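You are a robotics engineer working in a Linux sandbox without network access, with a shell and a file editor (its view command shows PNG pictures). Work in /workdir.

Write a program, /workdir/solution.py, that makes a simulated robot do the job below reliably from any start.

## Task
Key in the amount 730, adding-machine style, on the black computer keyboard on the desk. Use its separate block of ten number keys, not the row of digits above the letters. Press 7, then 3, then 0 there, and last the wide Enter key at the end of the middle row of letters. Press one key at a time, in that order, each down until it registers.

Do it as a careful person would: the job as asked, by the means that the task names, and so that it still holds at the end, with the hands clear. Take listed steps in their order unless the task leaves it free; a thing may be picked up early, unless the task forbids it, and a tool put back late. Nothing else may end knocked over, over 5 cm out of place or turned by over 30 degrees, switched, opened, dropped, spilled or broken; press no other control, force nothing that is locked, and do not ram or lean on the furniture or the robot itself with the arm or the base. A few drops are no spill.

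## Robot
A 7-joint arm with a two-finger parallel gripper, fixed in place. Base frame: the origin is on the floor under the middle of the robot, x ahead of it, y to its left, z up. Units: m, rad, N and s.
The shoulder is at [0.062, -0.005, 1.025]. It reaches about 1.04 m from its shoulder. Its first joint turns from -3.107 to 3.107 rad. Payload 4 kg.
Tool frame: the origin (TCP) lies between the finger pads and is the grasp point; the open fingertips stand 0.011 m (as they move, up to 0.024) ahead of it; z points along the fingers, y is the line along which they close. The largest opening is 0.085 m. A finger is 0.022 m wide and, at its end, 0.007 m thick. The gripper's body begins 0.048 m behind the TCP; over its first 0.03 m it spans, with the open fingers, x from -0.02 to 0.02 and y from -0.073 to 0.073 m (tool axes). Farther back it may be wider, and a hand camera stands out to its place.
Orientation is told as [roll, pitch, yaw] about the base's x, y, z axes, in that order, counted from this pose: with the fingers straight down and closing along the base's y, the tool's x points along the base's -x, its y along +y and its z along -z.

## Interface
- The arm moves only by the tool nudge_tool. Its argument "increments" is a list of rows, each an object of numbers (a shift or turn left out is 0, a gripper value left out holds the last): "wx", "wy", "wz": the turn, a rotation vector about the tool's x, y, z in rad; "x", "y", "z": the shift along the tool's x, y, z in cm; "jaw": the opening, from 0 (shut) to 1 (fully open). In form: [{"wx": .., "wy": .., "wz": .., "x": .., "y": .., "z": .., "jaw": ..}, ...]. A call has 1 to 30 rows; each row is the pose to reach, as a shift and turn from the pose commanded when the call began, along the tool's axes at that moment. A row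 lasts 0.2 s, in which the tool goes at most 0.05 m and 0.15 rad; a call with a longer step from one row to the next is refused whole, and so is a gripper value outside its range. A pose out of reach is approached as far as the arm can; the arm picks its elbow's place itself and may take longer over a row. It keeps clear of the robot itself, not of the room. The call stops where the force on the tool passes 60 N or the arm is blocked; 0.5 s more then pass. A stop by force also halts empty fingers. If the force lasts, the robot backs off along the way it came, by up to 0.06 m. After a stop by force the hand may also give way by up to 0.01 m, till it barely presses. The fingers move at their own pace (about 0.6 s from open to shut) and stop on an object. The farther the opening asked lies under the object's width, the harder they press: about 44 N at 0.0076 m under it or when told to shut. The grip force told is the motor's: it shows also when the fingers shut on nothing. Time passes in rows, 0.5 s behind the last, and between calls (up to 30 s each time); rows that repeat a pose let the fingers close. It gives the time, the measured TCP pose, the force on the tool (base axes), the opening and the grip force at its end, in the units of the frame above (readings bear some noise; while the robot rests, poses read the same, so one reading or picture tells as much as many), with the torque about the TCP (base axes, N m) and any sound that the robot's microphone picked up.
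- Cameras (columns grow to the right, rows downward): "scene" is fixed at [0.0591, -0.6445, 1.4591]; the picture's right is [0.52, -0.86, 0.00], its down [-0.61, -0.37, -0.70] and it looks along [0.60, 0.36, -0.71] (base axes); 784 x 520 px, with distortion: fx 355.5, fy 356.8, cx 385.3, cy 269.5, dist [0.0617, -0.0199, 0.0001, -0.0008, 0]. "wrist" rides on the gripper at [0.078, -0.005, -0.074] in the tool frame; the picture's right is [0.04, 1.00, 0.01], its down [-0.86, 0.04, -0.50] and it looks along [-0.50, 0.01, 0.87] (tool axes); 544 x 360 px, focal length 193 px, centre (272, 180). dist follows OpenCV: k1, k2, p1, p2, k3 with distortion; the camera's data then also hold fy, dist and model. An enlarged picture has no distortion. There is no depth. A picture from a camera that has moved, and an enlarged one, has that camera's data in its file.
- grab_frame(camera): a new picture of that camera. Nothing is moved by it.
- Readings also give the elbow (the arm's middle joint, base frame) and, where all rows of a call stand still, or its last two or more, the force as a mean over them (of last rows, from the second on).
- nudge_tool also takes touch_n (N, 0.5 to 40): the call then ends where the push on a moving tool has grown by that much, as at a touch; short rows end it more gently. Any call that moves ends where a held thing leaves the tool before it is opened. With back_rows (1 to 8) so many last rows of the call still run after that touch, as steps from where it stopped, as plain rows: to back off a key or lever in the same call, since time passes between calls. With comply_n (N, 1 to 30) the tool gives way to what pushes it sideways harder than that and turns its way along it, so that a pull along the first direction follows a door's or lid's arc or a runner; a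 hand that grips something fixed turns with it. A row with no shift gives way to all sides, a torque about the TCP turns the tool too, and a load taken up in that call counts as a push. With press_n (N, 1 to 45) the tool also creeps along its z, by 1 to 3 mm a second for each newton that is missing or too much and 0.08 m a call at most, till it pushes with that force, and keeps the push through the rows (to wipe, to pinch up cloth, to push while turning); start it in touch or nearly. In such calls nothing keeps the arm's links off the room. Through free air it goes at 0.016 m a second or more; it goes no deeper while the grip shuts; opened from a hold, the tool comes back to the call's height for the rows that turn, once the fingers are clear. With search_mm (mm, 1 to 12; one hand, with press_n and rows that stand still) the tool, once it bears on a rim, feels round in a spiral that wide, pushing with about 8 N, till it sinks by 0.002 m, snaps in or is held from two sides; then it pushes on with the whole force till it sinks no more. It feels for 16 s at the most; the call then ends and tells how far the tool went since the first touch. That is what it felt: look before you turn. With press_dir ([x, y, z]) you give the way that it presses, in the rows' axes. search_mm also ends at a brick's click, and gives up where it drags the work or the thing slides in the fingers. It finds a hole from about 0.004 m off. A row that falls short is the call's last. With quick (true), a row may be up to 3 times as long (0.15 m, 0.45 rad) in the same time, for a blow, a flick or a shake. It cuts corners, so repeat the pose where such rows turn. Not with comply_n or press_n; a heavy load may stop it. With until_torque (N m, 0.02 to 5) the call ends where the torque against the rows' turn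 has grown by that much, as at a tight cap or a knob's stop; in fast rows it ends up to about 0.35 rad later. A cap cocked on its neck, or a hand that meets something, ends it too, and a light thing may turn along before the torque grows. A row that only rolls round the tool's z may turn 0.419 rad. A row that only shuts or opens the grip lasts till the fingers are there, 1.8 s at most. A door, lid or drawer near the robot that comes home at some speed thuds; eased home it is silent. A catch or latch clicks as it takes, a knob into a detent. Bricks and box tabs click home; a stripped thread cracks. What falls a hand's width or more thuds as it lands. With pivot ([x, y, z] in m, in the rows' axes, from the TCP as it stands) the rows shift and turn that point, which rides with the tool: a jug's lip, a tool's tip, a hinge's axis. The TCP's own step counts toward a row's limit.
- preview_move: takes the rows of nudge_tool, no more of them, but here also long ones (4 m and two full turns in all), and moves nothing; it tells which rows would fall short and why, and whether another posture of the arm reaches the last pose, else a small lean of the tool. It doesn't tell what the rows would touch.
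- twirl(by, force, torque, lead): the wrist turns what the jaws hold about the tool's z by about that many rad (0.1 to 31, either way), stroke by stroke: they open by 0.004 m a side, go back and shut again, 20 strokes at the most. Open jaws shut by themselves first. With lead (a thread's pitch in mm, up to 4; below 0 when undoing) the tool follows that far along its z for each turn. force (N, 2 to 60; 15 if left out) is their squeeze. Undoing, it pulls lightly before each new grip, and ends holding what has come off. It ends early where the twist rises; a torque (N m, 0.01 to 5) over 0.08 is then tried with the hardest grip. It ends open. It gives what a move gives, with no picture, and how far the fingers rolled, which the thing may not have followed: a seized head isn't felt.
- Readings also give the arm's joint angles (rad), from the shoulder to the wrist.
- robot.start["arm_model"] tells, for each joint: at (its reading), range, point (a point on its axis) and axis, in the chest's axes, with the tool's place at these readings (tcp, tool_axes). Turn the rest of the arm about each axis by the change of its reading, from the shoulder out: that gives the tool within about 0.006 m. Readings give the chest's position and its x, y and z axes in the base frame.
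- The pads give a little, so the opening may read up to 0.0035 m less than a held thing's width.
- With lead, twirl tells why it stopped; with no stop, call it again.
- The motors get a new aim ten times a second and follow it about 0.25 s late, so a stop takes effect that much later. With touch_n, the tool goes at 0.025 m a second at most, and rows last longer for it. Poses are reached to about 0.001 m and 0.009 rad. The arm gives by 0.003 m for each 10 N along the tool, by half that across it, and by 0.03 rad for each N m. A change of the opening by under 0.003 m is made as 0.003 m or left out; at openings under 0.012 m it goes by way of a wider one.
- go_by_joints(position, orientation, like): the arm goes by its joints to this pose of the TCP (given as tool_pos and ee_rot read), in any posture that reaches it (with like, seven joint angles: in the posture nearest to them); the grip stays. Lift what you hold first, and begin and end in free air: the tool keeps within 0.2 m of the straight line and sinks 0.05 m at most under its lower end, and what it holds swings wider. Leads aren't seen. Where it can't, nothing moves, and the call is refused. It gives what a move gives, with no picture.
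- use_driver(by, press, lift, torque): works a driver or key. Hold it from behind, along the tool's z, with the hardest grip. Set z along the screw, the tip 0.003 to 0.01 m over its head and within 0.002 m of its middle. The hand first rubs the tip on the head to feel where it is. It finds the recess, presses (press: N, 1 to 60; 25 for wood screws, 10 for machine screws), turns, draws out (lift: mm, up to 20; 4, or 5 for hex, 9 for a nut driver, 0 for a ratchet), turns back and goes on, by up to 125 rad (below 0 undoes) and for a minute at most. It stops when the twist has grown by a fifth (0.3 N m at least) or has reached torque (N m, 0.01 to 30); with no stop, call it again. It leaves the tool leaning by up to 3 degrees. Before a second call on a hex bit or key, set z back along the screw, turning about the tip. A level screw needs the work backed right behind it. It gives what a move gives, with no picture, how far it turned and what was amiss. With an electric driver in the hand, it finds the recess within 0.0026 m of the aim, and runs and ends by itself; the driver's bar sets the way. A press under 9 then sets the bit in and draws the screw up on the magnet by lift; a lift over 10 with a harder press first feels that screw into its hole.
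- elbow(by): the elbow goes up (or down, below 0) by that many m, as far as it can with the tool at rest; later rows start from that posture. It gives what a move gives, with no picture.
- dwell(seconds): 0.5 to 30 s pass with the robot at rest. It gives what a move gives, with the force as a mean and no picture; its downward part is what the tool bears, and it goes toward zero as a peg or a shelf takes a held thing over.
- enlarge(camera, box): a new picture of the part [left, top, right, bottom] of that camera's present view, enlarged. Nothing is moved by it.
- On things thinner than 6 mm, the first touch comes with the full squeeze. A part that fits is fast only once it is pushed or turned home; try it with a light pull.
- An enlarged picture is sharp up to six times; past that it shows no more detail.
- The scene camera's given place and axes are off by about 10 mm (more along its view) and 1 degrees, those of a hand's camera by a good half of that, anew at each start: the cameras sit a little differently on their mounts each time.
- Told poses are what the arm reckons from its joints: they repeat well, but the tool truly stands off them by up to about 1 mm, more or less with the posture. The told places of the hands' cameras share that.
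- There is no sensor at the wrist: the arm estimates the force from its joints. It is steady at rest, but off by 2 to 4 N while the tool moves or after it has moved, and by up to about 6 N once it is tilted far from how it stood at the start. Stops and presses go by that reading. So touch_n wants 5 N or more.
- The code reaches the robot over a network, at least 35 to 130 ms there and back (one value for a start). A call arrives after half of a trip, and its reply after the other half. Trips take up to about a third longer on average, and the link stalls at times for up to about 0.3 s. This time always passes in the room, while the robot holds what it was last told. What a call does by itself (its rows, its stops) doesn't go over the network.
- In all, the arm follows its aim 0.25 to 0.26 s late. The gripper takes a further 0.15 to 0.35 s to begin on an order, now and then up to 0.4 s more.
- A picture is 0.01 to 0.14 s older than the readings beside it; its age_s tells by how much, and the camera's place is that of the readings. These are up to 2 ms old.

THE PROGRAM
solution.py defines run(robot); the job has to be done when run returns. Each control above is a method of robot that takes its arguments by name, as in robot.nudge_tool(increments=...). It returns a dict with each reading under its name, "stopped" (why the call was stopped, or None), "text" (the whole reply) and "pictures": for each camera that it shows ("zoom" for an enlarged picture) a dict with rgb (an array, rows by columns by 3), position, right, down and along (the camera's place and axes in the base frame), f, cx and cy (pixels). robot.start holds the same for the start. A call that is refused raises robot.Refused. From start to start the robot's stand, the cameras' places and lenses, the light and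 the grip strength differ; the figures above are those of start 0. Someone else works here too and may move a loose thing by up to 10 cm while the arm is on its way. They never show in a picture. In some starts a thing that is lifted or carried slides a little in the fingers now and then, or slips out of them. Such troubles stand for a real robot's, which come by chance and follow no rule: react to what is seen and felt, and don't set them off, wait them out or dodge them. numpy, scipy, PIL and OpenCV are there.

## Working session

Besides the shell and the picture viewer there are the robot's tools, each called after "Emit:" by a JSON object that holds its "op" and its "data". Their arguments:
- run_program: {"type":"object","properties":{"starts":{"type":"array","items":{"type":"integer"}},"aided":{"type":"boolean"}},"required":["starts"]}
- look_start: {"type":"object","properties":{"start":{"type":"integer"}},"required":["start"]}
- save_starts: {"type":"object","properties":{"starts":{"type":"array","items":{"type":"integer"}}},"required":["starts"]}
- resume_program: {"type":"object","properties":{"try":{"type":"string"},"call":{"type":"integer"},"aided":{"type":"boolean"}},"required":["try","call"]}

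Start 0 reads:
clock: 0.0
tool_pos: [0.4696, 0.2736, 1.0294]
ee_rot: [0.0, 0.0, 0.0]
force: [0.0, 0.0, 0.0]
ft_torque: [0.0, 0.0, 0.0]
gripper_width: 0.0853
grasp_force: 0.1
joint angles: [0.412, 0.475, -0.288, 1.312, 0.133, 1.374, 2.445]
elbow: [0.2369, 0.0712, 1.4002]
chest position: [0.0002, 0.0001, 1.0249]
chest axes: [[1.0, -0.0002, 0.0], [0.0002, 1.0, 0.0], [0.0, 0.0, 1.0]]
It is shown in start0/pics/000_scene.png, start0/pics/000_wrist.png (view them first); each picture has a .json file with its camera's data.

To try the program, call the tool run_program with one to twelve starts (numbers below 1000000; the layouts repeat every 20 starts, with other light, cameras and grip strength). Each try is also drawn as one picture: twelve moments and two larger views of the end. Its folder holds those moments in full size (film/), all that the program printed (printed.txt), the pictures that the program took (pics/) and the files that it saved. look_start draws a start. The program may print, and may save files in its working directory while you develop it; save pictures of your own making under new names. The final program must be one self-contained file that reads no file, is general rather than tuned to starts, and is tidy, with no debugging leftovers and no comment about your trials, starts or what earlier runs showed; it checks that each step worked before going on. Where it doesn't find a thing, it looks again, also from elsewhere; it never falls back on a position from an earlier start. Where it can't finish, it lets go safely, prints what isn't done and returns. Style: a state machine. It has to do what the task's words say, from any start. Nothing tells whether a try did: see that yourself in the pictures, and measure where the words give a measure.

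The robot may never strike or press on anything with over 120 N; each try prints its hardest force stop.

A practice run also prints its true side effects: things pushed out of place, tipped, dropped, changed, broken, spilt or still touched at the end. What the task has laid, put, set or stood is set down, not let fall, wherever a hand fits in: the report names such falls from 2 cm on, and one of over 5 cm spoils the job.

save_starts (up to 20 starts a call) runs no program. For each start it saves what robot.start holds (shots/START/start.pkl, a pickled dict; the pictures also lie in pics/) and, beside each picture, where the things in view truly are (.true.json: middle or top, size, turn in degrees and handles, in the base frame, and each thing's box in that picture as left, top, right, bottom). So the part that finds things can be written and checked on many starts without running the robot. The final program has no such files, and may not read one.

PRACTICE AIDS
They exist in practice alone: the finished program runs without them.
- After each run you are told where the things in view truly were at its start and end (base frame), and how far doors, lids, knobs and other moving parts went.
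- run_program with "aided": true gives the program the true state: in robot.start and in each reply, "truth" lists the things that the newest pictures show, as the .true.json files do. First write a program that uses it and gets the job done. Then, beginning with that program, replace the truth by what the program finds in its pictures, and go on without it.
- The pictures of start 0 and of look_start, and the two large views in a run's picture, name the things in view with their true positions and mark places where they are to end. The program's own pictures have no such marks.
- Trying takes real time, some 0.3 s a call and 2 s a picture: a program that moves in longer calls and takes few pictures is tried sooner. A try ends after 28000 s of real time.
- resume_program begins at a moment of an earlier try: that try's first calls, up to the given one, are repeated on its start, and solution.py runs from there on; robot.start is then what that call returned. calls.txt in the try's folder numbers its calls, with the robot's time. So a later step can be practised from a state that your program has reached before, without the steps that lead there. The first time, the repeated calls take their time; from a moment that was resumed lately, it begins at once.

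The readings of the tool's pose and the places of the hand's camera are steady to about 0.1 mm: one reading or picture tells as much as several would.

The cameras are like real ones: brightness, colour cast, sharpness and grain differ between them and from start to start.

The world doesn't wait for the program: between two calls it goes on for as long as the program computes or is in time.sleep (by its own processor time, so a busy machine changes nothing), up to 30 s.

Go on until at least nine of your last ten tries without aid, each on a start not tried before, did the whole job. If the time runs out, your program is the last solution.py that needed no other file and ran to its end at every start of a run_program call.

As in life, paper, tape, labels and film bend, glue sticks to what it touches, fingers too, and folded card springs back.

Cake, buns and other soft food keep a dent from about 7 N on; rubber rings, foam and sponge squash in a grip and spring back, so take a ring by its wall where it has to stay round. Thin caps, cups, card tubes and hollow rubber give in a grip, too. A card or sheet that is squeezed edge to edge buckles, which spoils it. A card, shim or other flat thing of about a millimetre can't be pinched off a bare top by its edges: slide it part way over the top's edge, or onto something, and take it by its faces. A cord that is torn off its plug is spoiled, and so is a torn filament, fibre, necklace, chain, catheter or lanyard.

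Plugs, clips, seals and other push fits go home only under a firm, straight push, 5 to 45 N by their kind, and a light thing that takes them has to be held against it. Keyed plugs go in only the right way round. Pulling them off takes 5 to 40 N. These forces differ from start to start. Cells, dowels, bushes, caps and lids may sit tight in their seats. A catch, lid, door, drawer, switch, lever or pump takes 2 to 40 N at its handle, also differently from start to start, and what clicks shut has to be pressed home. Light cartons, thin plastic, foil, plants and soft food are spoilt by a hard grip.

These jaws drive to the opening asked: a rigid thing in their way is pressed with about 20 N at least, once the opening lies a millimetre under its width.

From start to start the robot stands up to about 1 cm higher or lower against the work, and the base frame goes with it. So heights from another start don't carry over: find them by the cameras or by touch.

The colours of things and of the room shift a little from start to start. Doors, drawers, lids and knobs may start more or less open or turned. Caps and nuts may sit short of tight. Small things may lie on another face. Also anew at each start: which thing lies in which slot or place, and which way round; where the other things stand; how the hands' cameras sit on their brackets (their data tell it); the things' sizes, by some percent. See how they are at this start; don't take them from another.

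```bash
cd /workdir; ls -laR . | head -50; cat start0/pics/*.json
```

```text
.:
total 16
drwxr-xr-x  4 agent agent 4096 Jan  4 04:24 .
drwxr-xr-x 22 root  root  4096 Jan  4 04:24 ..
drwxr-xr-x  2 agent agent 4096 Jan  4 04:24 pics
drwxr-xr-x  3 agent agent 4096 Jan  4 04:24 start0

./pics:
total 8
drwxr-xr-x 2 agent agent 4096 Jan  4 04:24 .
drwxr-xr-x 4 agent agent 4096 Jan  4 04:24 ..

./start0:
total 12
drwxr-xr-x 3 agent agent 4096 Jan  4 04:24 .
drwxr-xr-x 4 agent agent 4096 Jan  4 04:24 ..
drwxr-xr-x 2 agent agent 4096 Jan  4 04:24 pics

./start0/pics:
total 760
drwxr-xr-x 2 agent agent   4096 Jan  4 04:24 .
drwxr-xr-x 3 agent agent   4096 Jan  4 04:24 ..
-rw-r--r-- 1 agent agent    277 Jan  1  1970 000_scene.json
-rw-r--r-- 1 agent agent 488379 Jan  1  1970 000_scene.png
-rw-r--r-- 1 agent agent    197 Jan  1  1970 000_wrist.json
-rw-r--r-- 1 agent agent 270154 Jan  1  1970 000_wrist.png
{"position": [0.0591, -0.6445, 1.4591], "right": [0.5158, -0.8567, 0.0], "down": [-0.6086, -0.3664, -0.7038], "along": [0.6029, 0.363, -0.7104], "f": 355.5, "cx": 385.3, "cy": 269.5, "fy": 356.8, "dist": [0.0617, -0.0199, 0.0001, -0.0008, 0], "model": "radial", "age_s": 0.024}{"position": [0.3914, 0.2687, 1.1024], "right": [-0.035, 0.9993, -0.0117], "down": [0.865, 0.0362, 0.5004], "along": [0.5004, 0.0074, -0.8657], "f": 193.2, "cx": 272.0, "cy": 180.0, "age_s": 0.049}
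```

View /workdir/start0/pics/000_scene.png

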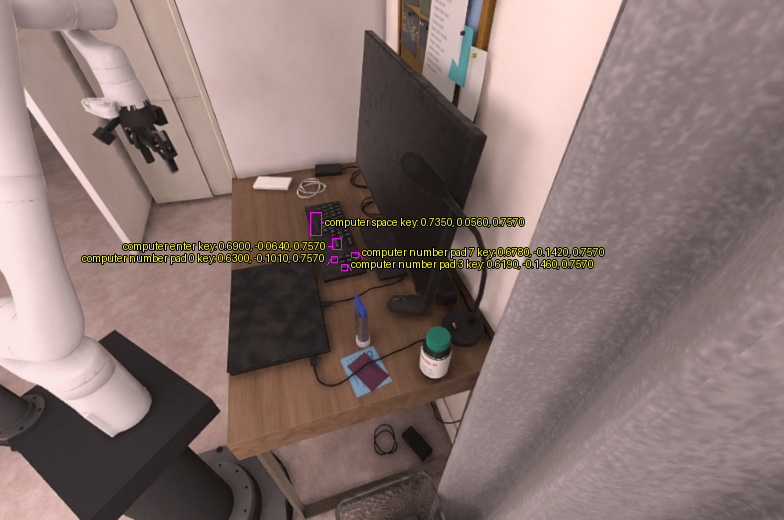

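View /workdir/start0/pics/000_wrist.png

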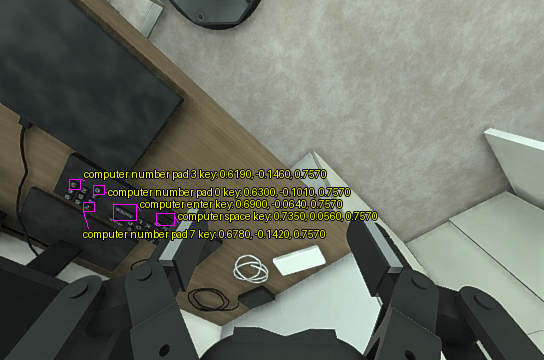

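Emit:
{"op": "save_starts", "data": {"starts": [0,1,2,3,4,5,6,7,8,9,10,11,12,13,14,15,16,17,18,19]}}

```text
shots/0: start.pkl, pics/000_scene.true.json, pics/000_wrist.true.json
shots/1: start.pkl, pics/000_scene.true.json, pics/000_wrist.true.json
shots/2: start.pkl, pics/000_scene.true.json, pics/000_wrist.true.json
shots/3: start.pkl, pics/000_scene.true.json, pics/000_wrist.true.json
shots/4: start.pkl, pics/000_scene.true.json, pics/000_wrist.true.json
shots/5: start.pkl, pics/000_scene.true.json, pics/000_wrist.true.json
shots/6: start.pkl, pics/000_scene.true.json, pics/000_wrist.true.json
shots/7: start.pkl, pics/000_scene.true.json, pics/000_wrist.true.json
shots/8: start.pkl, pics/000_scene.true.json, pics/000_wrist.true.json
shots/9: start.pkl, pics/000_scene.true.json, pics/000_wrist.true.json
shots/10: start.pkl, pics/000_scene.true.json, pics/000_wrist.true.json
shots/11: start.pkl, pics/000_scene.true.json, pics/000_wrist.true.json
shots/12: start.pkl, pics/000_scene.true.json, pics/000_wrist.true.json
shots/13: start.pkl, pics/000_scene.true.json, pics/000_wrist.true.json
shots/14: start.pkl, pics/000_scene.true.json, pics/000_wrist.true.json
shots/15: start.pkl, pics/000_scene.true.json, pics/000_wrist.true.json
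shots/16: start.pkl, pics/000_scene.true.json, pics/000_wrist.true.json
shots/17: start.pkl, pics/000_scene.true.json, pics/000_wrist.true.json
shots/18: start.pkl, pics/000_scene.true.json, pics/000_wrist.true.json
shots/19: start.pkl, pics/000_scene.true.json, pics/000_wrist.true.json
```

Emit:
{"op": "look_start", "data": {"start": 1}}

```text
clock: 0.0
tool_pos: [0.228, -0.3989, 1.0003]
ee_rot: [0.0, 0.0, 0.0]
force: [0.0, 0.0, 0.0]
ft_torque: [0.0, 0.0, 0.0]
gripper_width: 0.0853
grasp_force: 0.1
joint angles: [-1.155, 0.337, 0.026, 1.599, -0.009, 1.206, -1.958]
elbow: [0.1111, -0.13, 1.4221]
chest position: [0.0001, -0.0, 1.0249]
chest axes: [[1.0, 0.0, 0.0], [0.0, 1.0, 0.0], [0.0, 0.0, 1.0]]
pictures: runs/002_start1/pics/000_scene.png, runs/002_start1/pics/000_wrist.png
```

```bash
cd /workdir; cat shots/0/pics/000_scene.true.json; echo; python3 -c "
import pickle
d=pickle.load(open('shots/0/start.pkl','rb'))
for k,v in d.items():
    if k=='pictures':
        for c,p in v.items(): print(c,{a:(b if a!='rgb' else b.shape) for a,b in p.items()})
    else: print(k,v)
"
python3 -c "
from PIL import Image
for cam,(w,h) in (('scene',(784,520)),('wrist',(544,360))):
  for part in range(2):
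    W,H=(588,390) if cam=='scene' else (544,360)
    M=Image.new('RGB',(W*3,H*4))
    for i in range(10):
        im=Image.open(f'shots/{part*10+i}/pics/000_{cam}.png').resize((W,H))
        M.paste(im,((i%3)*W,(i//3)*H))
    M.save(f'pics/m_{cam}{part}.png')
"; nproc; python3 -c "import cv2,scipy,numpy;print(cv2.__version__,scipy.__version__,numpy.__version__)"; pip list 2>/dev/null | head -50
```

```text
{"time_s": 0.0, "things": [{"name": "computer number pad 7 key", "centre": [0.678, -0.142, 0.757], "handles": [[0.678, -0.142, 0.76]], "moves": "slides", "axis": [0.0, 0.0, -1.0], "now": -0.0, "shut_open": [0.0, 0.003], "box": [351, 252, 358, 257]}, {"name": "computer number pad 3 key", "centre": [0.619, -0.146, 0.757], "handles": [[0.619, -0.146, 0.76]], "moves": "slides", "axis": [0.0, 0.0, -1.0], "now": -0.0, "shut_open": [0.0, 0.003], "box": [341, 264, 347, 270]}, {"name": "computer number pad 0 key", "centre": [0.63, -0.101, 0.757], "handles": [[0.63, -0.101, 0.76]], "moves": "slides", "axis": [0.0, 0.0, -1.0], "now": -0.0, "shut_open": [0.0, 0.003], "box": [331, 256, 337, 262]}, {"name": "computer enter key", "centre": [0.69, -0.064, 0.757], "handles": [[0.69, -0.064, 0.76]], "moves": "slides", "axis": [0.0, 0.0, -1.0], "now": -0.0, "shut_open": [0.0, 0.003], "box": [332, 238, 341, 249]}, {"name": "computer space key", "centre": [0.735, 0.056, 0.757], "handles": [[0.735, 0.056, 0.76]], "moves": "slides", "axis": [0.0, 0.0, -1.0], "now": -0.0, "shut_open": [0.0, 0.003], "box": [310, 212, 321, 235]}]}
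stopped None
text clock: 0.0
tool_pos: [0.4696, 0.2736, 1.0294]
ee_rot: [0.0, 0.0, 0.0]
force: [0.0, 0.0, 0.0]
ft_torque: [0.0, 0.0, 0.0]
gripper_width: 0.0853
grasp_force: 0.1
joint angles: [0.412, 0.475, -0.288, 1.312, 0.133, 1.374, 2.445]
elbow: [0.2369, 0.0712, 1.4002]
chest position: [0.0002, 0.0001, 1.0249]
chest axes: [[1.0, -0.0002, 0.0], [0.0002, 1.0, 0.0], [0.0, 0.0, 1.0]]
clock 0.0
tool_pos [0.4696, 0.2736, 1.0294]
ee_rot [0.0, 0.0, 0.0]
force [0.0, 0.0, 0.0]
ft_torque [0.0, 0.0, 0.0]
gripper_width 0.0853
grasp_force 0.1
joint angles [0.412, 0.475, -0.288, 1.312, 0.133, 1.374, 2.445]
elbow [0.2369, 0.0712, 1.4002]
chest position [0.0002, 0.0001, 1.0249]
chest axes [[1.0, -0.0002, 0.0], [0.0002, 1.0, 0.0], [0.0, 0.0, 1.0]]
scene {'position': array([ 0.0591, -0.6445,  1.4591]), 'right': array([ 0.5158, -0.8567,  0.    ]), 'down': array([-0.6086, -0.3664, -0.7038]), 'along': array([ 0.6029,  0.363 , -0.7104]), 'f': 355.5, 'cx': 385.3, 'cy': 269.5, 'fy': 356.8, 'dist': array([ 0.0617, -0.0199,  0.0001, -0.0008,  0.    ]), 'model': 'radial', 'age_s': 0.024, 'rgb': (520, 784, 3)}
wrist {'position': array([0.3914, 0.2687, 1.1024]), 'right': array([-0.035 ,  0.9993, -0.0117]), 'down': array([0.865 , 0.0362, 0.5004]), 'along': array([ 0.5004,  0.0074, -0.8657]), 'f': 193.2, 'cx': 272.0, 'cy': 180.0, 'age_s': 0.049, 'rgb': (360, 544, 3)}
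arm_model {'at': [0.4112, 0.47438, -0.28833, 1.31319, 0.13299, 1.3727, 2.44556], 'range': [[-3.05433, 3.05433], [-2.19911, 2.19911], [-3.05433, 3.05433], [0.03491, 2.53073], [-3.05433, 3.05433], [-2.04204, 2.04204], [-3.05433, 3.05433]], 'point': [[0.06, 0.0, -0.1284], [0.0621, -0.0049, 0.0], [0.1528, 0.0276, 0.1872], [0.2369, 0.071, 0.3751], [0.3899, 0.2069, 0.3349], [0.4695, 0.2736, 0.3141], [0.4694, 0.2737, 0.1466]], 'axis': [[0.0, 0.0, 1.0], [-0.3998, 0.9166, 0.0], [-0.4187, -0.1826, -0.8896], [-0.6151, 0.7777, 0.1299], [-0.7527, -0.6282, 0.1968], [-0.6408, 0.7677, -0.0002], [-0.0001, 0.0001, 1.0]], 'slides': [False, False, False, False, False, False, False], 'tcp': [0.4694, 0.2737, 0.0046], 'tool_axes': [[-1.0, 0.0006, -0.0001], [0.0006, 1.0, -0.0001], [0.0001, -0.0001, -1.0]]}
2
4.12.0 1.16.1 2.3.5
```

View /workdir/pics/m_scene0.png

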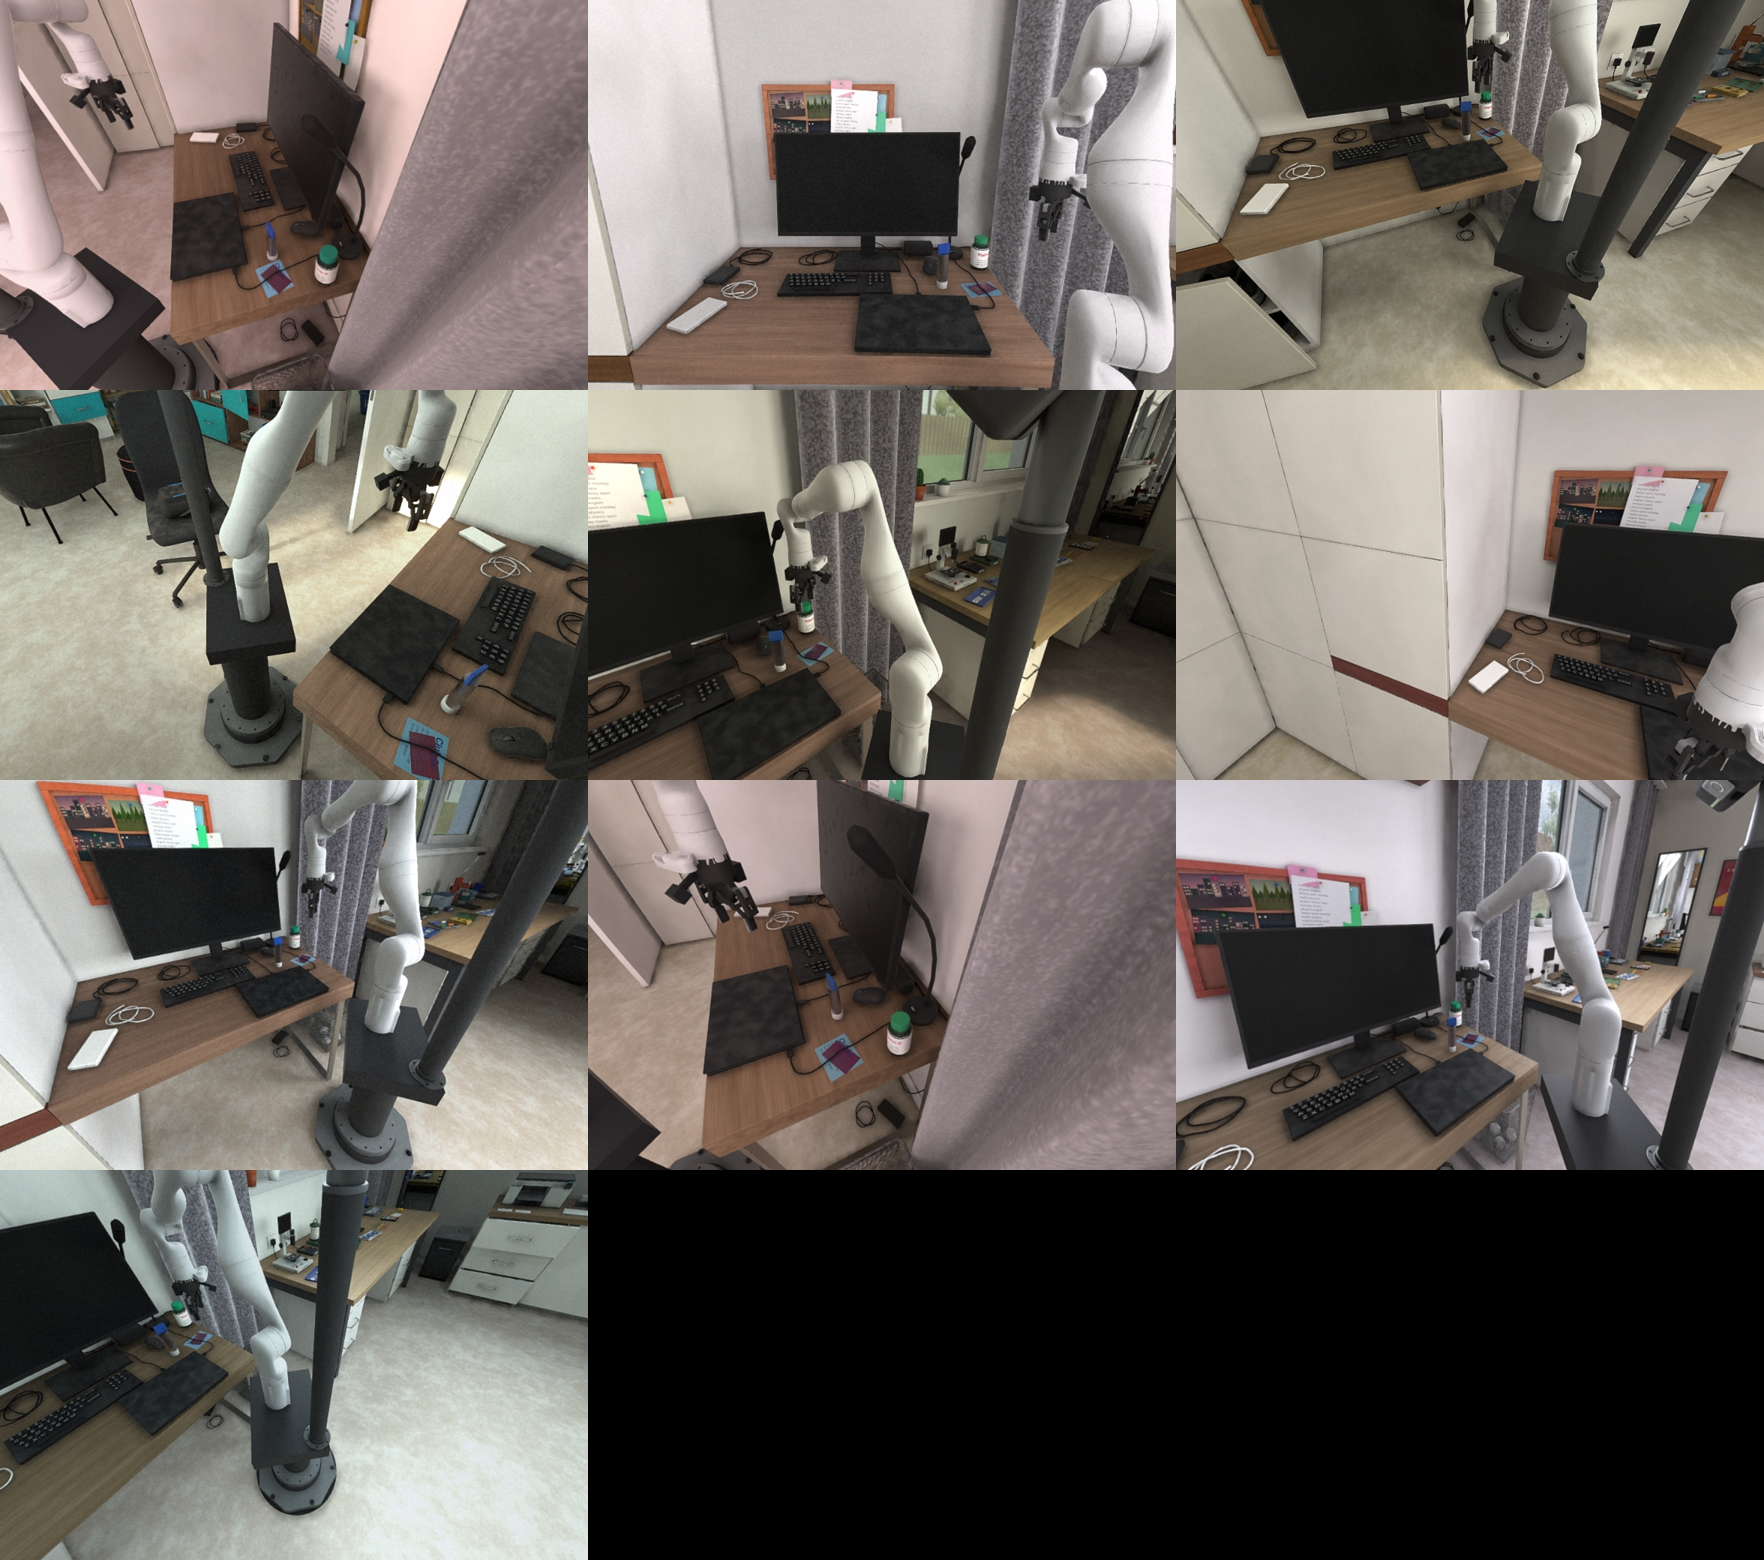

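View /workdir/pics/m_scene1.png

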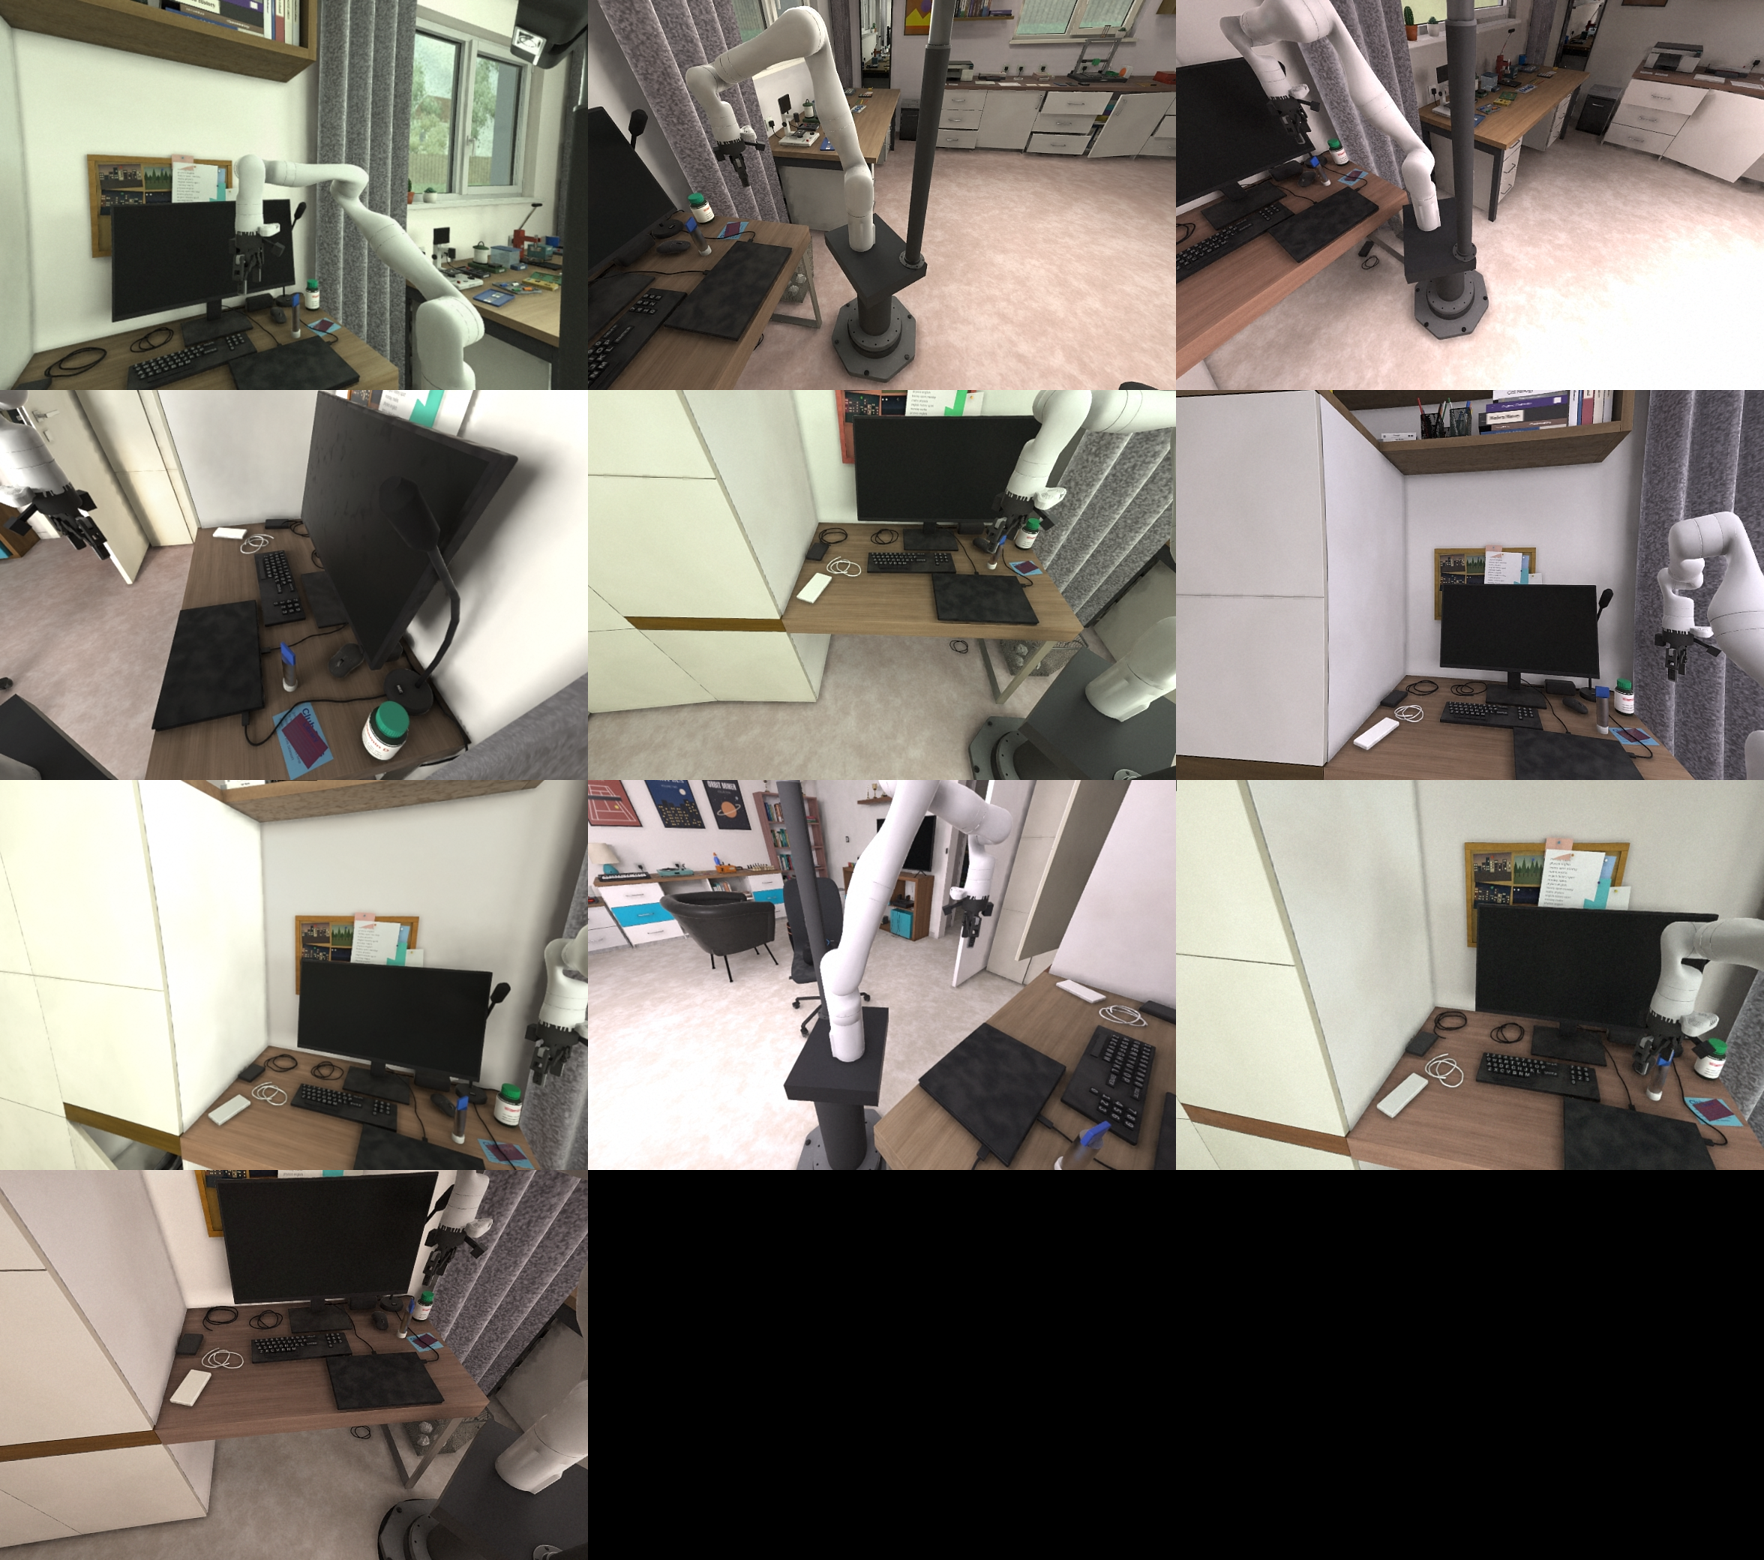

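```bash
cd /workdir; python3 -c "
import pickle,json,numpy as np
np.set_printoptions(precision=3,suppress=True,linewidth=200)
for s in range(20):
    d=pickle.load(open(f'shots/{s}/start.pkl','rb'))
    T={}
    vis={}
    for c in ('scene','wrist'):
        t=json.load(open(f'shots/{s}/pics/000_{c}.true.json'))['things']
        vis[c]=len(t)
        for x in t: T[x['name'].replace('computer ','').replace('number pad ','').replace(' key','')]=np.array(x['centre'])
    a=T['7']-T['3']; 
    p=d['pictures']['scene']; w=d['pictures']['wrist']
    print(s,vis,'tool',np.array(d['tool_pos']),d['ee_rot'],'7',T['7'],'ent',T.get('enter'),'sp',T.get('space'), 'd73 %.4f'%np.linalg.norm(a), 'cam',p['position'],p['rgb'].shape,p['f'],w['f'],w['rgb'].shape, 'dist' in w)
    if 'space' in T:
        v=T['0']-T['space']; print('     ang %.1f len %.4f'%(np.degrees(np.arctan2(v[1],v[0])),np.linalg.norm(v)), list(T), d['joint angles'])
"
```

```text
0 {'scene': 5, 'wrist': 5} tool [0.47  0.274 1.029] [0.0, 0.0, 0.0] 7 [ 0.678 -0.142  0.757] ent [ 0.69  -0.064  0.757] sp [0.735 0.056 0.757] d73 0.0591 cam [ 0.059 -0.644  1.459] (520, 784, 3) 355.5 193.2 (360, 544, 3) False
     ang -123.8 len 0.1889 ['7', '3', '0', 'enter', 'space'] [0.412, 0.475, -0.288, 1.312, 0.133, 1.374, 2.445]
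1 {'scene': 16, 'wrist': 16} tool [ 0.228 -0.399  1.   ] [0.0, 0.0, 0.0] 7 [ 0.722 -0.237  0.76 ] ent [ 0.744 -0.161  0.76 ] sp None d73 0.0591 cam [0.06  0.489 1.31 ] (520, 784, 3) 416.2 190.7 (360, 544, 3) False
2 {'scene': 16, 'wrist': 16} tool [ 0.401 -0.294  0.99 ] [0.0, 0.0, 0.002] 7 [ 0.694 -0.183  0.769] ent [ 0.711 -0.106  0.769] sp None d73 0.0590 cam [0.054 0.639 1.312] (520, 784, 3) 350.2 219.4 (360, 544, 3) False
3 {'scene': 16, 'wrist': 16} tool [ 0.459 -0.012  1.034] [0.0, 0.002, 0.002] 7 [ 0.697 -0.275  0.761] ent [ 0.721 -0.2    0.761] sp [ 0.783 -0.088  0.761] d73 0.0591 cam [ 0.052 -0.64   1.463] (520, 784, 3) 405.7 193.8 (360, 544, 3) False
     ang -132.4 len 0.1883 ['7', '3', '0', 'enter', 'laptop lid', 'laptop', 'display cable plug', '2', '1', 'cream tube', 'm', 'space', 'l', '5', '4', '6'] [-0.813, 0.461, -1.162, 1.6, 0.428, 1.368, 2.742]
4 {'scene': 16, 'wrist': 16} tool [ 0.457 -0.295  0.982] [0.0, 0.0, 0.0] 7 [ 0.725 -0.072  0.765] ent [0.733 0.007 0.765] sp None d73 0.0594 cam [0.053 0.482 1.469] (520, 784, 3) 391.8 206.6 (360, 544, 3) False
5 {'scene': 6, 'wrist': 6} tool [0.4   0.166 0.972] [0.0, 0.0, 0.0] 7 [ 0.727 -0.165  0.763] ent [ 0.74  -0.087  0.763] sp None d73 0.0591 cam [0.233 0.646 1.47 ] (520, 784, 3) 361.2 198.0 (360, 544, 3) FalseTraceback (most recent call last):
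  File "<string>", line 12, in <module>
    a=T['7']-T['3'];
      ~^^^^^
KeyError: '7'
```

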